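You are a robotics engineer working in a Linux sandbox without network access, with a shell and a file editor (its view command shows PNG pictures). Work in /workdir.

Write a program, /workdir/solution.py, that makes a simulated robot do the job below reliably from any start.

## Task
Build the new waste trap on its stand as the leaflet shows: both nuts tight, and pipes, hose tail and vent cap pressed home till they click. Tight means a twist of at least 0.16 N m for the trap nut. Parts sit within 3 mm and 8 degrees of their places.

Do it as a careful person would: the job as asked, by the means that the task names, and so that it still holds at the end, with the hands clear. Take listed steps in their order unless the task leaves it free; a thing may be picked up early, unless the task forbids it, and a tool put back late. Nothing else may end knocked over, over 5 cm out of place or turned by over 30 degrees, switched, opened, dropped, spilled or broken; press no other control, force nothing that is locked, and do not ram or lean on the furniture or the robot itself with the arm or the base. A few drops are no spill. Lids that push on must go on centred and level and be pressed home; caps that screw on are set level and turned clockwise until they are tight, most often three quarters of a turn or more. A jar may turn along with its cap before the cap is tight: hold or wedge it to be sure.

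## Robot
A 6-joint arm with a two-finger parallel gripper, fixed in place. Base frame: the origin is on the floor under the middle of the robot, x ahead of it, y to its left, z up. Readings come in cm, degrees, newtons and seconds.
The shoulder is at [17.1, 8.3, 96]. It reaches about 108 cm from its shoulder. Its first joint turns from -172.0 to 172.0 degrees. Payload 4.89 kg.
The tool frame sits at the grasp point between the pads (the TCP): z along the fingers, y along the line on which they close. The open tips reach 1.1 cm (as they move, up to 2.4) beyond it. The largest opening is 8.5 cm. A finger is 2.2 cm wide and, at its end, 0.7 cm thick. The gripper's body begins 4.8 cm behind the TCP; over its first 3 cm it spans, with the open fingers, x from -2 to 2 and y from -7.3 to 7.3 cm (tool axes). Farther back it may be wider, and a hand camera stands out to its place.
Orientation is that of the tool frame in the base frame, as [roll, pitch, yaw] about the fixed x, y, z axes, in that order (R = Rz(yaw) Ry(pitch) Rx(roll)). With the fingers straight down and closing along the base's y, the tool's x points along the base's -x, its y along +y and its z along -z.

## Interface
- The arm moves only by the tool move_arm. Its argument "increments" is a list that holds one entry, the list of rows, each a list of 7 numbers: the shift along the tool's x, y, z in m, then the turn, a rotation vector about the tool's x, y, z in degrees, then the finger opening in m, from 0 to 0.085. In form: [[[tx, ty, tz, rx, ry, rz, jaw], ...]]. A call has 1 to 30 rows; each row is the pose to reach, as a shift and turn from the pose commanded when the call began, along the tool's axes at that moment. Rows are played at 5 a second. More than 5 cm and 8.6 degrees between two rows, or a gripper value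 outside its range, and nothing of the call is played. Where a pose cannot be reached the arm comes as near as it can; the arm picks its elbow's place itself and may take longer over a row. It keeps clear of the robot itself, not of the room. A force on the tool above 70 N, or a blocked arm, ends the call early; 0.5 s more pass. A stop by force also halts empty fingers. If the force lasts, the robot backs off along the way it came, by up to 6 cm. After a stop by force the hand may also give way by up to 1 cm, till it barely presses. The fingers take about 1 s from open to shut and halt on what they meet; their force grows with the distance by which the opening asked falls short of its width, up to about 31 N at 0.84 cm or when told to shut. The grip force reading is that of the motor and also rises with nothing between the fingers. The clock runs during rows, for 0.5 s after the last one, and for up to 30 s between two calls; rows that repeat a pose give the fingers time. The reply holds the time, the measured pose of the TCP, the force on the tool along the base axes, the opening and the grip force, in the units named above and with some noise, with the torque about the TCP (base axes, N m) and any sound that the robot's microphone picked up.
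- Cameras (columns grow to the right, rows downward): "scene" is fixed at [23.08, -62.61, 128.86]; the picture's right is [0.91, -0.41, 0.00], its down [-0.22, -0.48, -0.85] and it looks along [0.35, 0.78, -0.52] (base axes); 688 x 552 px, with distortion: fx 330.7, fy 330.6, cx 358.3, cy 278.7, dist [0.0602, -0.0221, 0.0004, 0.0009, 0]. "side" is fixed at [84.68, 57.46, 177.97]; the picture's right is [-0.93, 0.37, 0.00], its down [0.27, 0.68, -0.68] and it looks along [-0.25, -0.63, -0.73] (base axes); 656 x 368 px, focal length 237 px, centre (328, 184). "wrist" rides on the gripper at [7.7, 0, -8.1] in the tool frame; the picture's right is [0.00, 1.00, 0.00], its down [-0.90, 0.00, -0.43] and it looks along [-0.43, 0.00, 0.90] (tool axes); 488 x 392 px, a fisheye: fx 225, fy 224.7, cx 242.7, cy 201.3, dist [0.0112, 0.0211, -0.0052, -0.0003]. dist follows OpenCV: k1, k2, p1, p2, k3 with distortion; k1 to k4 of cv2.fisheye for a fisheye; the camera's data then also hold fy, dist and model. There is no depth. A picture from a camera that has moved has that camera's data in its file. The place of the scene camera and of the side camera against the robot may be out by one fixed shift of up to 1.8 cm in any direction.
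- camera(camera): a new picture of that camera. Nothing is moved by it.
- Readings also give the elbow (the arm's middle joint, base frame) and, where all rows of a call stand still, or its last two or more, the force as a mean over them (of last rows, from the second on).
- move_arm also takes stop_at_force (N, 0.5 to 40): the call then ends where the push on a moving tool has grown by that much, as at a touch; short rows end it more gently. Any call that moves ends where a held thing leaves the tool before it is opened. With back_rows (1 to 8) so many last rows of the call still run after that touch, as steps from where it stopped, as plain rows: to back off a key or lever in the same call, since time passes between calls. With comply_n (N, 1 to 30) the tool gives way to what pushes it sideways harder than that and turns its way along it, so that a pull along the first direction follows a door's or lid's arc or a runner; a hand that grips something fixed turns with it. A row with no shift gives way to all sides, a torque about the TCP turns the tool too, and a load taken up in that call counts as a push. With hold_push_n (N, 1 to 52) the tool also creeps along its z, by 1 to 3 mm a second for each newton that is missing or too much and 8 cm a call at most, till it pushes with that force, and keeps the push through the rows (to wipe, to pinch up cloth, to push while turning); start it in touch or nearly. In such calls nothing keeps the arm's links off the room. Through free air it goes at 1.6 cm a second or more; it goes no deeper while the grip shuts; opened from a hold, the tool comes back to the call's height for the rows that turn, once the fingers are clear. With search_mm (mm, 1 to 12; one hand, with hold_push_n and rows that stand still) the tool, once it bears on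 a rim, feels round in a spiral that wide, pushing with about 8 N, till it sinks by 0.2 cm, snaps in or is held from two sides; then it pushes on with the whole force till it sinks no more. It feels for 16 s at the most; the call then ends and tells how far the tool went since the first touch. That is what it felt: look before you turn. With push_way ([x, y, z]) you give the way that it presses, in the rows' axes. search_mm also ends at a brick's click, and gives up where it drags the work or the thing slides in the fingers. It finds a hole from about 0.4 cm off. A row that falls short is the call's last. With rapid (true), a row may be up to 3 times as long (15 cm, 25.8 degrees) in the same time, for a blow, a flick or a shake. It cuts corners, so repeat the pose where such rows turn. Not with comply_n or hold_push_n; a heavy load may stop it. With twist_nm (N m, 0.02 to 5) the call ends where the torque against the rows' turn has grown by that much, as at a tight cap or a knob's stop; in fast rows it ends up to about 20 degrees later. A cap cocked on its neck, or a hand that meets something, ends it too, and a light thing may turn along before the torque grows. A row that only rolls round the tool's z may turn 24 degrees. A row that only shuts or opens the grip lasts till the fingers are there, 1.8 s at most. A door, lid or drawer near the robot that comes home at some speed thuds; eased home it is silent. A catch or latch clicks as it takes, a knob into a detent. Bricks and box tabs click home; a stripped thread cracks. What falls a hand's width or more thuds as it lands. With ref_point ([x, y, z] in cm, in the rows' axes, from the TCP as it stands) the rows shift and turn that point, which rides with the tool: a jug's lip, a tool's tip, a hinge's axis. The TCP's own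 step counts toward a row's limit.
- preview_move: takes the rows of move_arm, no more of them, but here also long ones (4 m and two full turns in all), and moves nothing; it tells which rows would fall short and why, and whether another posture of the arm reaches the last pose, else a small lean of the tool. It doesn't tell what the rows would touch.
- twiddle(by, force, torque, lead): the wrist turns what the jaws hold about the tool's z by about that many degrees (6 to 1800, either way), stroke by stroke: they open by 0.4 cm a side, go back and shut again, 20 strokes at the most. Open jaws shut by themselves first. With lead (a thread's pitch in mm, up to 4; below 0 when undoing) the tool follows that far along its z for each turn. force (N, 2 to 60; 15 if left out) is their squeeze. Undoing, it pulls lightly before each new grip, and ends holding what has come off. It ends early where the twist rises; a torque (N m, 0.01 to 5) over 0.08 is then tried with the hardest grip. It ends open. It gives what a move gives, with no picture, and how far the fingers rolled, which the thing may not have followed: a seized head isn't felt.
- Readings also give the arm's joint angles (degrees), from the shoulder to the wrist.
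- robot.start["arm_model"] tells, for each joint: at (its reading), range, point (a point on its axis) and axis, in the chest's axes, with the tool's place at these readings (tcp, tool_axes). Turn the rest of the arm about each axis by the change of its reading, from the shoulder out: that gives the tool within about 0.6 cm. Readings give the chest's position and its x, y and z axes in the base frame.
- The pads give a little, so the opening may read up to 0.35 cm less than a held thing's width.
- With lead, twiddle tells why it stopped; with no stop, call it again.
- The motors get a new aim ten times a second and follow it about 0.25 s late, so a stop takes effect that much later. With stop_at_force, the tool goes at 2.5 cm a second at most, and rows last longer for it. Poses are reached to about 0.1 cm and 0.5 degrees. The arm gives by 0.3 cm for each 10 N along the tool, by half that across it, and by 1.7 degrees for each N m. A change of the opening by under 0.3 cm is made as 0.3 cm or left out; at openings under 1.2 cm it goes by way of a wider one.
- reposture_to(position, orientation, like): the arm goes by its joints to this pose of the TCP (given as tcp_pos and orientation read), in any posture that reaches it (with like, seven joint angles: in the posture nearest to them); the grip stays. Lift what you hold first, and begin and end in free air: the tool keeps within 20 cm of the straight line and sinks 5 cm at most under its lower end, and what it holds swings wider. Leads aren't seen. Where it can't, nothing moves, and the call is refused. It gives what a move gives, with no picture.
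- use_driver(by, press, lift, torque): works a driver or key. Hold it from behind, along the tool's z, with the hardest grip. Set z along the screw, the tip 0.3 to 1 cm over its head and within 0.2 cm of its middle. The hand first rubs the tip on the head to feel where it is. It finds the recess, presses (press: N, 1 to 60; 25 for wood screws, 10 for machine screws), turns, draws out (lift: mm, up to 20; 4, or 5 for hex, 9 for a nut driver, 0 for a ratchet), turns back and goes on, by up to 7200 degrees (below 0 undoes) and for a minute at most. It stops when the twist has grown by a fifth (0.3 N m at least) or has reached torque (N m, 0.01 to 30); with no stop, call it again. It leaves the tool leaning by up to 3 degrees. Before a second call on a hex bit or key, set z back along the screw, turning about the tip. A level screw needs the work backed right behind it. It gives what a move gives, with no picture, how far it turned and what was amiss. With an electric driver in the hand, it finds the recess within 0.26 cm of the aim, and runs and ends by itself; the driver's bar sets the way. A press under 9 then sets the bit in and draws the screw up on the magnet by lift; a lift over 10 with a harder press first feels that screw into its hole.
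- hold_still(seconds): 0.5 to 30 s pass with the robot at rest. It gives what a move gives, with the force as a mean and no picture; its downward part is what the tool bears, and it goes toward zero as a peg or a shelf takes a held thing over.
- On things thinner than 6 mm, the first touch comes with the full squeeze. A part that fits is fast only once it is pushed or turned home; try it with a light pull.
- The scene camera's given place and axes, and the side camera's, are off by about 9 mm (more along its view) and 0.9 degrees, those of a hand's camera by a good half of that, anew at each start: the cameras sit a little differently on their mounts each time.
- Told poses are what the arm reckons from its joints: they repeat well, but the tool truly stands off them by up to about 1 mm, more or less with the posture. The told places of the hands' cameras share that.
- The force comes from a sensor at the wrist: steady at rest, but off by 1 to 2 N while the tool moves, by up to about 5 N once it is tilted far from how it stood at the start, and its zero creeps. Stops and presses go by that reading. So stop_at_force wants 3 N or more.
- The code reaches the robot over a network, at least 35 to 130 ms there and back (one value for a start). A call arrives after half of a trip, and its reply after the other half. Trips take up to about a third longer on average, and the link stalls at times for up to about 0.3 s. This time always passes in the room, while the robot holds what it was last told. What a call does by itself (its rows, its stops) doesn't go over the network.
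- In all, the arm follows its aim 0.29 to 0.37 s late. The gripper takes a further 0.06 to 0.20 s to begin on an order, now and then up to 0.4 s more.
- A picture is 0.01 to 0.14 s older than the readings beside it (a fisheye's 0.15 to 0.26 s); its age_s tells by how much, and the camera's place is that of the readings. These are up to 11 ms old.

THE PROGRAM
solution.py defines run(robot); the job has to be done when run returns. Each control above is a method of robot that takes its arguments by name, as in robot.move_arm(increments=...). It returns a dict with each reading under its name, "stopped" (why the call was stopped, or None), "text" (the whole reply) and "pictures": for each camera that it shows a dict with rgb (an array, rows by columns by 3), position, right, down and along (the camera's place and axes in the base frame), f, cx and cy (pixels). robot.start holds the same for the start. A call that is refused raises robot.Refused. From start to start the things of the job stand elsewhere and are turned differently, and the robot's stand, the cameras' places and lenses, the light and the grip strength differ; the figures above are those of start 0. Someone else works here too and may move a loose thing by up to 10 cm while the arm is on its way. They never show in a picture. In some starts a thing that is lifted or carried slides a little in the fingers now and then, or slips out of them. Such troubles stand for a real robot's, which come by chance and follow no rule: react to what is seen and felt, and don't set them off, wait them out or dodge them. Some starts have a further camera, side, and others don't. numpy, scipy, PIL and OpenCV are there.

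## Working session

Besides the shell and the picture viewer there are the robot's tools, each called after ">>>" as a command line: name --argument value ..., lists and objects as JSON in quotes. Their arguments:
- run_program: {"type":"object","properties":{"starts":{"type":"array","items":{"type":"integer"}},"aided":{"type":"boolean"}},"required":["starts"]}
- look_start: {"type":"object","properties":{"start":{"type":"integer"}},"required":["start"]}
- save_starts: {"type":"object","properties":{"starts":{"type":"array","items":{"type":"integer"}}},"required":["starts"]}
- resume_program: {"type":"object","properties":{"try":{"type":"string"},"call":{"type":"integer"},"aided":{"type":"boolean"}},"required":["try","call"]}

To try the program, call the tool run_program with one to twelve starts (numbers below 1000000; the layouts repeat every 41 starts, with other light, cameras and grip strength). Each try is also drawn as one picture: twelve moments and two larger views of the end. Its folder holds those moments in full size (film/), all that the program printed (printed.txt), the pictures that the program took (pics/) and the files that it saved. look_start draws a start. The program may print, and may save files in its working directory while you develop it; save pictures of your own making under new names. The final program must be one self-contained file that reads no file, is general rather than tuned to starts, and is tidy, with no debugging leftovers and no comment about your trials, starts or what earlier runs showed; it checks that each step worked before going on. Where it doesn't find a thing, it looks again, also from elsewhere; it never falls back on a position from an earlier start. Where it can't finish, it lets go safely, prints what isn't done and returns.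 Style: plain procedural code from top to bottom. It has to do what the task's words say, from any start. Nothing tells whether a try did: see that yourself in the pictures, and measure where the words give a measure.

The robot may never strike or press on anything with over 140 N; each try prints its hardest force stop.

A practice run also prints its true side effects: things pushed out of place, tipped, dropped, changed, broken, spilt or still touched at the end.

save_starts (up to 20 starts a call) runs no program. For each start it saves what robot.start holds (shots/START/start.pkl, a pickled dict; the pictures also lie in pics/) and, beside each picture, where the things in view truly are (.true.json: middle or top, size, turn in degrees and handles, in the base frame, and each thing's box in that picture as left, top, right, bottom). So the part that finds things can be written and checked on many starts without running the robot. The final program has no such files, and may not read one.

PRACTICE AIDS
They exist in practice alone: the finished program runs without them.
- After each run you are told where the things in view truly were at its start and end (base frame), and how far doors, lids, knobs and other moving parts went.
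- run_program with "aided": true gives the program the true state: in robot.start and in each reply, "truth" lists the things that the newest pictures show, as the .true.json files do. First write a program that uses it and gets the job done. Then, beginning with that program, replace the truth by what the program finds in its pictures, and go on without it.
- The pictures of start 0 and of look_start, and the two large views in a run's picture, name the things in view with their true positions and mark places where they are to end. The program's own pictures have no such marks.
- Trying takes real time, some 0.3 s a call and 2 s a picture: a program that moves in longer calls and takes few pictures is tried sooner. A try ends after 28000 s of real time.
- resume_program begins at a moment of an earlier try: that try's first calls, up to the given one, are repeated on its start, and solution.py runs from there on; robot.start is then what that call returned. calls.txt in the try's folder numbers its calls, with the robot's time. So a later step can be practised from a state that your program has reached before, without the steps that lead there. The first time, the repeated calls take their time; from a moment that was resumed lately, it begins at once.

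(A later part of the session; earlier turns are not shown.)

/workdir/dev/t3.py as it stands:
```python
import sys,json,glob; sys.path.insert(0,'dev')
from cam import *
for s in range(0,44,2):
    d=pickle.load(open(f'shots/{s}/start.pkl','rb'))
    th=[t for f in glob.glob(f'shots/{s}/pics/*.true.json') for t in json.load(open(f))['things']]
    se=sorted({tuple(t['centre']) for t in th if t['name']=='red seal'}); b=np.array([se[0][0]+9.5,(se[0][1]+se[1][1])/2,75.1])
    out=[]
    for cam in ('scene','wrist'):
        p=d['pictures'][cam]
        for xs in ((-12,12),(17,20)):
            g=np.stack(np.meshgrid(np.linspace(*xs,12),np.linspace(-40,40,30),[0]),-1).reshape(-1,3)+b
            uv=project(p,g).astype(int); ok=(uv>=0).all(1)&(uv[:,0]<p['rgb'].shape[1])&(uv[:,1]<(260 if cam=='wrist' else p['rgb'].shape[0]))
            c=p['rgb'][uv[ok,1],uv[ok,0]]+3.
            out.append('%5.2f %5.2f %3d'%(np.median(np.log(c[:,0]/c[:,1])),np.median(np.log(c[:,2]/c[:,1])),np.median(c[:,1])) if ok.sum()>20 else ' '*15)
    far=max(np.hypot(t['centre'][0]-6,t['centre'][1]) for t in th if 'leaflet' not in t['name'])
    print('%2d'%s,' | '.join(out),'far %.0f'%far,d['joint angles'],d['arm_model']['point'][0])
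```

```bash
cd /workdir; cat src/i_handle.py src/j_job.py dev/tail.py
```

```text
# ---------------------------------------------------------------- taking and setting down

def lower(depth, force=4):
    """Goes straight down until something bears against the hand."""
    move(shifted(job.pose, -Z * depth), 0.12, stop_at_force=force)


def push_down(force, rows, **options):
    return play([[0] * 6] * rows, hold_push_n=float(np.clip(force, 1, 52)), push_way=(-job.pose[1][2]).tolist(), **options)


def close_in(tool, opening):
    """Moves the open fingers round a part, feeling their way."""
    job.jaw = opening
    go(backed(tool, 3.5))
    move(tool, 0.4, stop_at_force=6)
    if np.linalg.norm(job.pose[0] - tool[0]) > 0.25:
        job.misses.append(tool)
        raise Trouble("the fingers met something on their way in")


def grip(name, width):
    set_jaw(0, 3)
    dlog("grip", name, width, job.width) #D
    if not width - min(0.5, 0.5 * width) < job.width < width + 0.45:
        job.misses.append(job.pose)
        raise Trouble(f"the fingers did not close on the {name} as they should")


def release(opening):
    job.held = None
    set_jaw(opening, 3)
    go(backed(job.pose, 5), 1.5)


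def take(part, plan, views):
    part.pose, job.jaw, job.handled = plan.pose, plan.widths[1], part
    travel(backed(compose(part.pose, plan.grasp), 6))
    views = views + [take_view()]
    share, seen, _ = agreement(part, views[-1:], surroundings(but=part))
    dlog("before grasp", share, seen) #D
    if seen > 20 and share < 0.42:
        raise Trouble(f"the {part.name} has been moved")
    settle(part, views, surroundings(but=part))
    dpart("final", part) #D
    close_in(compose(part.pose, plan.grasp), plan.widths[1])
    grip(part.name, plan.widths[0])
    job.held, job.hold, job.grip_width, job.widths = part, compose(invert(job.pose), part.pose), job.width, plan.widths
    go(shifted(job.pose, Z * 4), 1, rest=3)
    measure_held(take_view())


def measure_held(view):
    """Finds how the held part lies in the fingers."""
    part, others = job.held, surroundings(but=job.held)
    best = match(new_thing(part.name, part.pose), [view], others, (0.1, 0.1, 0.1, 3, 3, 3), 0.4)
    if best.share < 0.62:
        pads = placed(Z * (fingertip(job.width) - 0.8), job.pose)
        slips = [nudged(part.pose, [*(job.pose[1] @ shift), *(job.pose[1][:, 1] * np.radians(tilt))], pads)
                 for tilt in range(-75, 76, 15) for shift in 0.6 * np.array([0 * X, X, -X, Z, -Z])]
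        other = best_of([new_thing(part.name, pose) for pose in slips], match, [view], others)
        best = other if other.merit > best.merit + 3 + 0.12 * best.seen and other.share > best.share + 0.15 else best
    dheld(part, best) #D
    part.pose, job.hold = best.pose, compose(invert(job.pose), best.pose)
    if best.share < 0.35 and best.seen > 20:
        raise Trouble(f"it is unclear how the {part.name} lies in the fingers")


def tool_for(goal, lift):
    """The tool pose that holds the part at a height over its goal."""
    return compose(shifted(goal, Z * lift), invert(job.hold))


def set_aside():
    """Puts the held part down on a free spot of the board."""
    goal = best_goal(job.held, invert(job.hold), job.widths, ASIDE, job.pose)
    if goal is None:
        raise Trouble(f"there is no room to put the {job.held.name} down")
    dlog("aside", goal[0], goal[1][0], angle_between(goal[1][1][:, 2], Z)) #D
    travel(tool_for(goal[1], 4))
    lower(4.6)
    release(job.widths[1])


def move_away(name, near):
    """Takes a part from where it is awkward and puts it down on a free spot. Tells whether that could be done."""
    part, views = locate(name, near)
    plan = plan_grasp(part, ASIDE)
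    dplan("plan aside", plan) #D
    if plan:
        take(part, plan, views)
        set_aside()
    return plan is not None


def fetch(step):
    """Takes a part for a step. One that lies awkwardly, or a part in its way, is first put down elsewhere."""
    for _ in range(6):
        near = middle_of(job.handled) if job.handled and job.handled.name == step.name else seat_of(step)[0]
        part, views = locate(step.name, near)
        plan = plan_grasp(part, step)
        dplan("plan", plan) #D
        if plan:
            return take(part, plan, views)
        if not move_away(part.name, middle_of(part)):
            rival = min(without(job.loose, part), key=lambda other: distance_to(middle_of(part)[None], [other])[0], default=part)
            if np.linalg.norm(middle_of(rival) - middle_of(part)) < 14:
                move_away(rival.name, middle_of(rival))
    raise Trouble(f"the {step.name} cannot be taken in a way that suits its place")


def aim(step, rot):
    """The pose that the held part has to reach, from a picture that shows both it and its seat."""
    view = take_view()
    measure_held(view)
    if share_built([view]) < 0.35:
        raise Trouble("the stand has been moved")
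    base = built(step.base)
    group = [base] + [part for part in job.built[1:] if part.step.base == step.base and not part.kind.rolls]
    copies = [new_thing(thing.name, thing.pose) for thing in group]
    fit([(copies, (0.05, 0.05, 1e-4, 1e-3, 1e-3, 1e-3))], [view], (3, 2, 1.5), without(surroundings(), *group))
    dlog("  aim", copies[0].pose[0] - base.pose[0], job.held.pose[0] - seat_of(step)[0]) #D
    return seat_of(step)[0] + np.clip(0.7 * (copies[0].pose[0] - base.pose[0]), -0.12, 0.12), rot


def height_over(goal):
    return job.held.pose[0][2] - goal[0][2]


def sink(goal, idle):
    """Lowers the held part and pushes it gently for as long as it goes down."""
    lower(height_over(goal) + (0 if job.held.kind.rolls else 0.3))
    dlog("  short", job.held.pose[0] - goal[0], job.force) #D
    before = np.inf
    while 0.15 < height_over(goal) < before - 0.12:
        before = height_over(goal)
        push_down(idle + 7, 5)
        dlog("  short", job.held.pose[0] - goal[0], job.force) #D


def feel_in(step, goal, radius):
    """Sets the held part down on its seat and, while it meets a rim, lifts it and tries a little to each side."""
    offsets = [0 * X] + [radius * level(azimuth) for azimuth in (0, 180, 60, 240, 120, 300)]
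    ring = (built("gasket").pose[0] - seat_of(step)[0]) * [1, 1, 0] if step.name == "bowl" else 0 * X
    height, tried = step.mouth + 0.4, 0
    while tried < len(offsets):
        dlog("  peck", offsets[tried] + ring * (height > step.mouth - 0.1)) #D
        go(tool_for(shifted(goal, offsets[tried] + ring * (height > step.mouth - 0.1)), height), 1, rest=2)
        sink(goal, job.force[2])
        if height_over(goal) < step.drop:
            return
        tried, height = (0 if height_over(goal) < height - 0.75 else tried + 1), height_over(goal) + 0.3
        go(shifted(job.pose, Z * 0.45), 0.25)


def insert(step):
    """Sets the held part down in its seat."""
    choice = best_goal(job.held, invert(job.hold), job.widths, step, job.pose)
    if choice is None:
        raise Trouble(f"the {step.name} lies in the fingers in a way that does not suit its place")
    travel(tool_for(choice[1], step.mouth + 4))
    goal = aim(step, choice[1][1])
    for radius in (0.1, 0.2, None):
        go(tool_for(goal, step.mouth + 0.8), 1, rest=3)
        goal = aim(step, goal[1])
        if radius:
            feel_in(step, goal, radius)
        else:
            go(tool_for(goal, step.mouth + 0.4), 1, rest=2)
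            idle = job.force[2]
            sink(goal, idle)
            push_down(idle + 8, 3, search_mm=3)
        if height_over(goal) < step.drop:
            measure_held(take_view())
        if height_over(goal) < step.drop + 0.08:
            return release(job.widths[1])
    raise Trouble(f"the {step.name} does not go into its place")


# ---------------------------------------------------------------- turning, pressing and checking

def from_above(part, height, opening, sweep=0.0):
    """A tool pose with the fingertips at a height on the part's axis, free to turn by sweep about the vertical."""
    tips, options = placed(Z * height, part.pose), []
    for lean in (0, 6, 12) if sweep == 0 else (0,):
        for spin in range(0, 360, 10):
            rots = [turn(np.cross(outward(tips), Z) * lean) @ turn(Z * (spin + by)) @ DOWN for by in np.linspace(0, sweep, 5)]
            poses = [(tips - rot[:, 2] * fingertip(opening), rot) for rot in rots]
            gap = clearance(poses + [backed(poses[0], 5), backed(poses[-1], 5)], opening, surroundings(but=part)).min()
            if gap > 0 and abs(posture(poses[-1]).roll - posture(poses[0]).roll + sweep) < 90:
                beside = abs(rots[0][:, 1] @ part.pose[1][:, 0]) * bool(part.kind.rolls)
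                options.append((strain(poses[0], gap) + lean / 6 + beside + np.abs(rots[0] - job.pose[1]).max() / 8, poses[0]))
    if not options:
        raise Trouble(f"the {part.name} cannot be reached from above")
    return min(options, key=lambda option: option[0])[1]


def inspect(part, step, depths=(0,)):
    """Looks at a part that has been let go. Tells whether it sits in its seat, sunk by one of the depths."""
    views = look_at(placed(part.kind.middle * [1, 1, 1.6], part.pose), 2 + bool(part.kind.rolls), part)
    follow_stand(views)
    others, seat = surroundings(but=part), seat_of(step)[0]
    best = best_of([new_thing(part.name, (seat - Z * depth, part.pose[1])) for depth in depths],
                   functools.partial(match, leeway=(0.2, 0.2, 0.2, 3, 3, 6), span=0.4), views, others)
    if best.share < 0.6:
        other = best_of(jostled(best, 0.6, 15), match, views, others)
        best = other if other.merit > 1.2 * best.merit + 4 else best
    part.pose, tilt = best.pose, angle_between(best.pose[1][:, 2], Z)
    off = placed(Z * part.kind.middle[2], part.pose) - seat - Z * part.kind.middle[2]
    dpart("inspect", best); dlog("  off", off, tilt) #D
    return best.share > 0.42 and np.linalg.norm(off[:2]) < 0.25 and -max(depths) - 0.33 < off[2] < 0.3 - min(depths) and tilt < 6.5


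def roll_by(angle, **options):
    """Turns the hand about its own axis, clockwise as it looks; returns the reply and how far it turned."""
    before, step = posture(job.pose).roll, 10 if options else 22
    reply = play([[0, 0, 0, 0, 0, by] for by in np.linspace(0, angle, int(np.ceil(abs(angle) / step)) + 1)[1:]], **options)
    return reply, posture(job.pose).roll - before


def screw_down(nut, step):
    """Turns a nut clockwise, stroke by stroke, until it is tight."""
    width, stroke, nut.pose = nut.kind.grips[0][2], 300, (nut.pose[0], np.eye(3))
    tool, job.jaw = from_above(nut, 0.7, width + 1, -stroke), width + 1
    travel(backed(tool, 5))
    close_in(tool, width + 1)
    travel_left, sunk = step.sinks - (seat_of(step)[0][2] - nut.pose[0][2]), 0
    for count in range(7):
        grip("nut", width)
        reply, turned = roll_by(stroke, hold_push_n=4 if count < 4 else 8, twist_nm=0.24)
        twist, sunk = abs(play([[0] * 6] * 2)["wrist_torque"][2]), tool[0][2] - job.pose[0][2]
        tight = reply["stopped"] and twist > 0.19
        if tight and sunk < travel_left - 0.45:
            tight, turned = False, turned + roll_by(-max(turned, 1))[1]
        twist -= abs(set_jaw(width + 1)["wrist_torque"][2])
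        job.threaded |= sunk > 0.2
        dlog("stroke", turned, twist, job.pose[0] - tool[0]) #D
        if tight and twist > 0.19:
            return go(backed(job.pose, 5), 1.5)
        if turned > 5:
            roll_by(-turned)
        go(shifted(tool, -Z * np.clip(sunk, 0, travel_left)))
    raise Trouble("a nut does not get tight")


def yaw_error(pipe, step):
    return wrap(heading(seat_of(step)[1][:, 0]) - heading(pipe.pose[1][:, 0]))


def turn_pipe(pipe, step, within):
    """Turns a pipe in its socket until its branch points the right way."""
    _, top, width, _ = pipe.kind.grips[0]
    for _ in range(3):
        error = yaw_error(pipe, step)
        dlog("yaw error", error) #D
        if abs(error) < within:
            return
        tool, job.jaw = from_above(pipe, top - 1.3, width + 1.2, error), width + 1.2
        travel(backed(tool, 5))
        close_in(tool, width + 1.2)
        grip(pipe.name, width)
        before = job.pose
        move((before[0], turn(Z * error) @ before[1]), twist_nm=0.8, rest=2)
        pipe.pose = pipe.pose[0], job.pose[1] @ before[1].T @ pipe.pose[1]
        release(width + 1.2)
        inspect(pipe, step)
    if abs(yaw_error(pipe, step)) > 2.5:
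        raise Trouble(f"the {pipe.name} does not turn the right way")


# Where the fingertips press on a part: the jaw's opening and the height on the part.
PRESS_ON = {"inlet pipe": (3.5, 8.6), "outlet tee": (3.3, 9.1), "hose tail": (0, 5.0), "vent cap": (0, 3.1),
            "gasket": (3.5, 0.8), "bowl": (5.8, 4.6)}
CLICKING = ("inlet pipe", "outlet tee", "hose tail", "vent cap")


def press(part, clicks):
    """Presses a part down with the fingertips, harder and harder, until so many joints have clicked."""
    opening, height = PRESS_ON[part.name]
    tool, job.jaw = from_above(part, height + 0.5, opening), opening
    travel(backed(tool, 4))
    go(shifted(tool, Z * 0.3), 1)
    idle = job.force[2]
    lower(1.6)
    dlog("touch", job.pose[0] - tool[0]) #D
    for force in (18, 26, 34, 42):
        if job.clicks < clicks:
            push_down(idle + force, 6)
    go(backed(tool, 4), 1)


def mend_joints():
    """After a joint was heard to come undone: sets the pipes straight and presses home again what needs it."""
    joints = [part for part in job.built if part.name in CLICKING]
    for pipe in [part for part in joints if part.kind.rolls]:
        riders = [part for part in job.built[1:] if part.step.base == pipe.name]
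        inspect(pipe, pipe.step, (pipe.step.sinks,))
        if not any(part.name in ("bowl", "vent cap") for part in riders):
            turn_pipe(pipe, pipe.step, 2)
        for part in riders:
            part.pose = shifted(seat_of(part.step), -Z * part.step.sinks) if part.name != "gasket" else part.pose
    for part in joints:
        if job.clicks < len(joints):
            stack = {"inlet pipe": ("gasket", "bowl"), "outlet tee": ("vent cap",)}.get(part.name, ())
            press([top for top in job.built if top is part or top.name in stack][-1], len(joints))
    if job.clicks < len(joints):
        raise Trouble("a joint has not clicked")
    job.popped = False


def finish(part, step):
    """Screws down or presses home a part that sits in its seat, as it needs."""
    if part.name == "nut":
        screw_down(part, step)
        part.pose = shifted(seat_of(step), -Z * step.sinks)
        follow_stand(look_at(middle_of(part)))
    if part.kind.rolls:
        turn_pipe(part, step, 1.3)
    clicks = 1 + sum(thing.name in CLICKING for thing in job.built)
    if part.name in CLICKING and job.clicks < clicks:
        before = job.clicks
        press(part, clicks)
        if job.clicks <= before:
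            raise Trouble(f"the {part.name} has not clicked")
    if part.kind.rolls:
        inspect(part, step, (step.sinks,))
        job.popped |= abs(yaw_error(part, step)) > 2
    elif part.name != "gasket":
        part.pose = shifted(seat_of(step), -Z * step.sinks)


# ---------------------------------------------------------------- the job

def fit_part(step):
    """Does one step of the leaflet, or what is left of it."""
    if job.seated is None:
        fetch(step)
        insert(step)
        job.seated = job.handled
    part = job.seated
    fast = job.threaded or job.clicks > sum(thing.name in CLICKING for thing in job.built)
    if not inspect(part, step, np.arange(0, step.sinks + 0.01, 0.45)) and not fast:
        job.seated = None
        raise Trouble(f"the {part.name} does not sit in its place")
    finish(part, step)
    part.step, job.seated, job.handled, job.misses, job.threaded = step, None, None, [], False
    job.loose, job.built = without(job.loose, part), job.built + [part]


def back_off():
    """Gets the hand out of whatever it was doing and puts down what it holds."""
    if not job.held and job.jaw < job.width - 0.2:
        set_jaw(job.width + 0.8, 3)
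    ways = [shifted(job.pose, Z * 5), backed(job.pose, 5)]
    gaps = clearance(ways, job.width, surroundings(but=job.held))
    if gaps.max() > -9:
        move(ways[int(gaps[0] == -9 if job.held else gaps[1] > min(gaps[0], 0.5))], 1)
    if job.held:
        set_aside()


def recover(thorough):
    """After trouble: finds the part that was last handled and checks what is built.
    If thorough, a part that lies amiss on the stand is taken off first."""
    back_off()
    part = job.handled
    if part and job.seated is None and any(part is other for other in job.loose):
        review(look_at(middle_of(part), 3, part), part)
        if thorough and any(part is other for other in job.loose) and middle_of(part)[2] > job.stand.pose[0][2] - 1:
            move_away(part.name, middle_of(part))
    check_built()


def build():
    troubles, troubled = 0, False
    while steps_left() or job.popped:
        try:
            if troubled:
                recover(troubles > 1)
            troubled = False
            if job.popped and job.seated is None:
                mend_joints()
            if steps_left():
                dstep(steps_left()[0]) #D
                fit_part(steps_left()[0])
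                troubles = 0
        except (Trouble, job.robot.Refused) as trouble:
            print(f"Trying again: {trouble}.")
            dlog("TROUBLE", trouble) #D
            troubles, troubled = troubles + 1, True
            job.troubles += 1
            if troubles > 11 or job.troubles > 50:
                raise Trouble("too many tries have failed") from trouble


def withdraw():
    """Lets go of whatever is held and lifts the hand clear of the work."""
    try:
        back_off()
    except (Trouble, job.robot.Refused):
        if job.held:
            lower(30)
            release(job.widths[1])
    travel(perch(shifted(job.pose, -outward(job.pose[0]) * 12), BENCH_HEIGHT + 36, True))


def run(robot):
    vars(job).update(robot=robot, board=None, leaflet=None, built=[], loose=[], held=None, handled=None, seated=None,
                     misses=[], threaded=False, clicks=0, popped=False, searches=0, troubles=0, jaw=8.5,
                     camera_error=(np.zeros(3), np.eye(3)))
    if dresume(robot): return #D
    measure_arm(robot.start)
    note(robot.start)
    try:
        learn_the_bench()
        build()
        print("The trap is built.")
    except (Trouble, robot.Refused) as trouble:
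        print(f"Stopped: {trouble}. Not done: {', '.join(step.title for step in steps_left()) or 'a joint is not home'}.")
    try:
        withdraw()
    except (Trouble, robot.Refused) as trouble:
        print(f"The hand stays where it is: {trouble}.")


import pickle, time, os
np.set_printoptions(precision=2, suppress=True, linewidth=200)
D = SimpleNamespace(n=0, calls=0, truth=[], t=0, t0=time.time(), quiet=False)
TRUE={'seal':'red seal','nut':'trap nut','inlet pipe':'inlet pipe','outlet tee':'outlet tee','check valve':'blue check valve','vent float':'yellow vent float','hose tail':'hose tail','vent cap':'vent cap','gasket':'waste gasket','bowl':'waste bowl','strainer':'basket strainer','stand':'trap bend stand','board':'teal work board','leaflet':'waste trap leaflet'}
def dfmt(v):
    if isinstance(v, (float, np.floating)): return '%.2f' % v
    if isinstance(v, tuple): return '(' + ' '.join(dfmt(x) for x in v) + ')'
    return str(v)
def dlog(*a):
    if not D.quiet:
        with open('log.txt', 'a') as f: f.write('%5.0f v%d ' % (D.t, D.n) + ' '.join(dfmt(x) for x in a) + '\n')
def dreply(r):
    D.calls += 1; D.t = r['time']
    extra = [l for l in r['text'].split('\n') if l.startswith('heard') or l.startswith('the tool went') or 'short' in l[:60]]
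    if r.get('stopped') or extra: dlog('    >', str(r.get('stopped'))[:110], *[e[:150] for e in extra], job.pose[0], job.force)
def dview(r):
    if 'heard' in r['text']: dlog('    > camera', r['text'][-60:])
    D.calls += 1; D.n += 1; D.truth = r.get('truth') or []
    p = r['pictures']['wrist']
    pickle.dump(dict(pictures={'wrist': {**p, 'rgb': cv2.imencode('.png', p['rgb'])[1]}}, tool=job.pose, width=job.width, truth=D.truth, cam=job.camera_error,
                     things=[(t.name, t.pose) for t in surroundings()]), open('v%03d.pkl' % D.n, 'wb'))
def dtruth(part):
    m = middle_of(part); ts = [t for t in D.truth if t['name'] == TRUE[part.name]]
    if not ts: return ''
    t = min(ts, key=lambda t: np.linalg.norm(m - t['centre']))
    return 'ERR %s tilt %s yaw %s' % (m - t['centre'], t['tilt'], t['yaw'])
def dpart(tag, p):
    dlog(tag, p.name, middle_of(p), 'tilt %.1f' % angle_between(p.pose[1][:, 2], Z), 'sh', getattr(p, 'share', -1), 'n', getattr(p, 'seen', -1), 'm %.0f' % getattr(p, 'merit', -1), dtruth(p))
def dheld(part, best):
    dlog('  held', (middle_of(best) - middle_of(part)) @ job.pose[1], rotvec_of(best.pose[1] @ part.pose[1].T) @ job.pose[1], 'sh', best.share, 'n', best.seen, dtruth(best))
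def dplan(tag, pl):
    if pl is None: return dlog(tag, None)
    a, b = compose(pl.pose, pl.grasp), compose(pl.goal, pl.grasp)
    dlog(tag, pl.cost, 'lean %.0f/%.0f' % (angle_between(a[1][:, 2], -Z), angle_between(b[1][:, 2], -Z)), pl.widths, 'tcp', pl.grasp[0], 'cam el %.0f' % (90 - angle_between(pl.grasp[1] @ CAMERA, Z)))
def dstep(step):
    dlog('=====', step.title, 'call', D.calls - 1, 'real %.0f' % (time.time() - D.t0))
    for t in job.built: t.step = t.step and [s.title for s in STEPS].index(t.step.title) + 1
    pickle.dump(({k: v for k, v in vars(job).items() if k != 'robot'}, D.n, D.calls), open('state%d.pkl' % (D.calls - 1), 'wb'))
    for t in job.built: t.step = t.step and STEPS[t.step - 1]
def dresume(robot):
    if 'arm_model' in robot.start or not os.path.exists('/workdir/resume.pkl'): return False
    state, D.n, D.calls = pickle.load(open('/workdir/resume.pkl', 'rb')); vars(job).update(state)
    for t in surroundings(): t.kind = KINDS[t.name]
    for t in job.built: t.step = t.step and STEPS[t.step - 1]
    try: build()
    except Trouble as e: print('STOP', e)
    return True
```

```bash
cd /workdir; cat dev/load.py; cat /tmp/h1.py; cat dev/held_set.py dev/held_test.py; cat /tmp/t3.py
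```

```text
import glob,pickle,sys,time
for _f in sorted(glob.glob('/workdir/src/*.py')): exec(compile(open(_f).read(),_f,'exec'))
exec(open('/workdir/dev/tail.py').read()); D.quiet=True
measure_arm(pickle.load(open('/workdir/shots/0/start.pkl','rb')))
np.set_printoptions(precision=2,suppress=True,linewidth=160)
def save(f,im): cv2.imwrite(f,np.clip(im,0,255).astype(np.uint8)[:,:,::-1] if im.ndim==3 else im)
def rpose(r): return np.array(r['tcp_pos'],float),Rotation.from_euler('xyz',r['orientation'],degrees=True).as_matrix()
def loadview(f):
    q=pickle.load(open(f,'rb')); p=q['pictures']['wrist']
    if 'reading' in q and 'tcp_pos' in q['reading']: v=view_of(p,rpose(q['reading']),q['reading']['grip_width'])
    else:
        v=view_of(p,None,8.5); v.tool=compose(v.told,invert((np.array([7.7,0,-8.1]),np.array([[0,1,0],[-.9,0,-.43],[-.43,0,.9]]).T)))
    v.truth=q.get('truth'); return v
def thing(name,pose): return SimpleNamespace(name=name,kind=KINDS.get(name),pose=pose)
def draw(view,things,k=2,others=(),centre=None,half=None,size=None):
    im=np.clip(view.rgb,0,255).astype(np.uint8)
    if centre is not None:
        c=project(view,np.array(centre)); k=size/(2*half*225/np.linalg.norm(camera_of(view)[0]-centre)); M=np.array([[k,0,size/2-k*c[0]],[0,k,size/2-k*c[1]]]); sh=(size,size)
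    else: M=np.array([[k,0,(k-1)/2],[0,k,(k-1)/2]]); sh=(int(im.shape[1]*k),int(im.shape[0]*k))
    im=cv2.warpAffine(im,M,sh,flags=cv2.INTER_CUBIC)
    for t in things:
        P,a,o=expected_edges(t,view,solid_of(x for x in list(things)+list(others) if x is not t and x.name!='board'))
        if len(P):
            for q,s in zip(project(view,P)@M[:,:2].T+M[:,2],o): cv2.circle(im,(int(q[0]*16),int(q[1]*16)),14,(255,0,255) if s else (0,90,255),-1,cv2.LINE_AA,4)
    return im
def grid(ims,cols):
    ims=list(ims)
    while len(ims)%cols: ims.append(ims[0]*0)
    return np.vstack([np.hstack(ims[i:i+cols]) for i in range(0,len(ims),cols)])
SURVEYS=(1,2,4,7,12,13,24,26,28,31,37,40)
TRUE={'seal':'red seal','nut':'trap nut','inlet pipe':'inlet pipe','outlet tee':'outlet tee','check valve':'blue check valve','vent float':'yellow vent float','hose tail':'hose tail','vent cap':'vent cap','gasket':'waste gasket','bowl':'waste bowl','strainer':'basket strainer','stand':'trap bend stand','board':'teal work board','leaflet':'waste trap leaflet'}
def survey_views(s): return [loadview(f'/workdir/runs/010_start{s}/v_{k}.pkl') for k in range(10)]
def truths(vs):
    out={}
    for v in vs:
        for t in v.truth: out[(t['name'],)+((round(t['centre'][1]/3),) if t['name'] in('red seal','trap nut') else ())]=t
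    return list(out.values())
PARTS=['seal','seal','nut','nut','inlet pipe','outlet tee','check valve','vent float','hose tail','vent cap','gasket','bowl','strainer']
def setup(s):
    cal=pickle.load(open('/tmp/cal.pkl','rb')); vs=survey_views(s); job.camera_error=cal[s][0]
    job.board,job.stand=[new_thing(n,p) for n,p in zip(('board','stand'),cal[s][1:])]; job.board.pose[0][2]=job.stand.pose[0][2]-STAND_HEIGHT; job.leaflet=find_leaflet(vs); return vs
def err(p,T):
    m=middle_of(p); t=min((t for t in T if t['name']==TRUE[p.name]),key=lambda t:np.linalg.norm(m-t['centre']))
    tilt=angle_between(p.pose[1][:,2],Z); dt=tilt-t['tilt']
    if p.kind.even: dt=min(dt,180-tilt-t['tilt'],key=abs)
    return m-t['centre']+Z*.12,dt,t

def lv(run,n):
    q=pickle.load(open(f'/workdir/runs/{run}/v{n:03d}.pkl','rb')); p=q['pictures']['wrist']; p['rgb']=cv2.imdecode(p['rgb'],1)
    v=view_of(p,q['tool'],q['width']); v.truth=q['truth']; v.things=[new_thing(*t) for t in q['things']]; job.camera_error=q['cam']; return v
def lstate(run,k):
    vars(job).update(pickle.load(open(f'/workdir/runs/{run}/state{k}.pkl','rb'))[0])
    for t in surroundings(): t.kind=KINDS[t.name]
    for t in job.built: t.step = t.step and STEPS[t.step - 1]
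job.misses=[]; job.held=None
exec(open('/workdir/dev/held_test.py').read())
P=dict(ray=.02,lat=.1,y=.05,ty=4,to=1.5,tilts=(0,),ts=1.0)
for a in sys.argv[1:]:
    k,v=a.split('='); P[k]=eval(v)
def mh(view):
    part, others = job.held, surroundings(but=job.held)
    pads, side = placed(Z * (fingertip(job.width) - 0.8), job.pose), job.pose[1][:, 1]
    ray = unit(pads - camera_of(view)[0]); across = unit(np.cross(side, ray))
    frame = pads, np.array([across, side, np.cross(across, side)]).T
    def moved(shift, tilt): return new_thing(part.name, nudged(part.pose, [*shift, *(side*np.radians(tilt))], pads))
    rate = functools.partial(match, leeway=(P['lat'], P['y'], P['ray'], P['to'], P['ty'], P['to']), span=0.4, frame=frame)
    c = [rate(moved(0*X, t), [view], others) for t in P['tilts']]
    best = max(zip(c,P['tilts']), key=lambda e: e[0].merit - P['ts']*(e[1]!=0))[0]
    shift = placed(placed(pads, invert(part.pose)), best.pose) - pads
    if best.share < 0.62 or abs(shift @ across) > 0.17:
        rate = functools.partial(match, leeway=(.2, .1, .15, 2, 6, 2), span=0.4, frame=frame)
        slips = [moved(shift, tilt) for tilt in (-20,-10,0,10,20) for shift in [0*X]+[0.5*(job.pose[1]@[np.cos(a),0,np.sin(a)]) for a in np.arange(8)*np.pi/4]]
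        other = best_of(slips, rate, [view], others)
        print('      wide',part.name,'%.2f %.1f -> %.2f %.1f'%(best.share,best.merit,other.share,other.merit), shift@across, (middle_of(other)-middle_of(part))@job.pose[1], (rotvec_of(other.pose[1]@part.pose[1].T)@side).round())
        best = other if other.merit > best.merit + 3 + 0.12 * best.seen and other.share > best.share + 0.15 else best
    part.pose, job.hold = best.pose, compose(invert(job.pose), best.pose)
    if best.share < 0.35 and best.seen > 20: raise Trouble('')
t=time.time(); trial(mh); print(time.time()-t)
# builds /tmp/held.pkl: sequences of held views [(run,name,[view numbers],bias)]
import glob,re,pickle,sys,numpy as np
out=[]
for f in sorted(sum((glob.glob(f'/workdir/runs/{a}*/log.txt') for a in sys.argv[1:]),[])):
    run=f.split('/')[-2]; L=open(f).read().split('\n')
    E=[np.array(re.search(r'ERR \[(.*?)\]',l).group(1).split(),float) for l in L if ' inspect ' in l and 'ERR' in l]
    if not E: continue
    bias=np.median(E,0); cur=None
    for l in L:
        if ' grip ' in l: cur=(run,l.split(' grip ')[1].rsplit(' ',2)[0],[],bias); out.append(cur)
        if ' held [' in l: cur[2].append(int(l.split()[1][1:]))
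out=[o for o in out if o[2]]
pickle.dump(out,open('/tmp/held.pkl','wb')); print(len(out),sum(len(o[2]) for o in out))
exec(open('/workdir/dev/load.py').read())
def trial(fn,names=None,part_of=(0,1),verbose=0.2):
    R=[]
    for k,(run,name,ns,bias) in enumerate(pickle.load(open('/tmp/held.pkl','rb'))):
        if (names and name not in names) or k%part_of[1]!=part_of[0]: continue
        if name=='vent cap' and run=='019_start12': continue
        hold=None; job.slid=False
        for i,n in enumerate(ns[:4]):
            v=lv(run,n); p=min([t for t in v.things if t.name==name],key=lambda t:np.linalg.norm(middle_of(t)-v.tool[0]))
            if hold is not None: p.pose=compose(v.tool,hold)
            job.board,job.leaflet=v.things[0],None; job.built=[]; job.loose=v.things[1:]; job.held=p; job.pose=v.tool; job.width=v.opening
            job.hold=compose(invert(v.tool),p.pose); job.views_held=i; bad=''
            try: fn(v)
            except Trouble: bad='TROUBLE'
            hold=job.hold; ts=[t for t in v.truth if t['name']==TRUE[name]]
            if not ts or i!=2: continue
            t=min(ts,key=lambda t:np.linalg.norm(middle_of(p)-t['centre'])); e=middle_of(p)-t['centre']-bias
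            tilt=angle_between(p.pose[1][:,2],Z); tt=min(t['tilt'],180-t['tilt']) if p.kind.even else t['tilt']
            R.append((name,run,n,np.hypot(*e[:2]),e[2],tilt-tt,bad))
            if R[-1][3]>verbose or abs(e[2])>verbose+.1 or abs(tilt-tt)>3.5 or bad: print('  ',run,name,n,e,'tilt %.1f vs %d'%(tilt,tt),bad,flush=True)
    for name in dict.fromkeys(r[0] for r in R):
        a=np.array([r[3:6] for r in R if r[0]==name]); print(name,len(a),'rms',np.sqrt((a**2).mean(0)),'median',np.median(np.abs(a),0))
exec(open('/workdir/dev/load.py').read())
for s in [int(a) for a in sys.argv[1:]] or SURVEYS:
    vs=setup(s); st=pickle.load(open(f'shots/{s}/start.pkl','rb')); measure_arm(st); job.pose=rpose(st)
    job.loose=list(pickle.load(open(f'/tmp/det{s}.pkl','rb'))[0]); job.built=[job.stand]; line=f'{s} x{job.stand.pose[0][0]:.0f}'; t=time.time()
    for sp in STEPS:
        p=next(q for q in job.loose if q.name==sp.name); t0=time.time()
        vp=viewpoints(middle_of(p),2,p); pl=plan_grasp(p,sp); tag=sp.name.split()[-1][:4]
        if pl is None:
            line+=f'\n   {tag} NONE {middle_of(p)} tilt {angle_between(p.pose[1][:,2],Z):.0f} aside {plan_grasp(p,ASIDE) is not None}\n'
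        else:
            tool=compose(pl.pose,pl.grasp); g=compose(pl.goal,pl.grasp); load=placed(p.kind.points[::5],invert(pl.grasp))
            R=[find_route(a,b,8.5,surroundings()) for a,b in zip([job.pose]+vp,vp)]+[find_route(vp[-1],backed(tool,6),pl.widths[1],surroundings()),find_route(shifted(tool,Z*4),shifted(g,Z*(sp.mouth+4)),pl.widths[0],surroundings(p),load)]
            line+=f' {tag} {pl.cost:.1f} {angle_between(tool[1][:,2],-Z):.0f}/{angle_between(g[1][:,2],-Z):.0f}'+(f' w{pl.widths[0]}' if pl.widths[0]!=p.kind.grips[0][2] else '')+('' if all(R) and len(vp)==2 else f' ROUTE{[r is not None for r in R]}')+(f' T{time.time()-t0:.0f}' if time.time()-t0>6 else '')+' |'
            job.pose=backed(g,5)
        job.loose=[q for q in job.loose if q is not p]; p.pose=seat_of(sp); p.pose=shifted(p.pose,-Z*{'nut':.9}.get(p.name,0)); job.built.append(p)
    print(line,'t %.0f'%(time.time()-t),flush=True)
```

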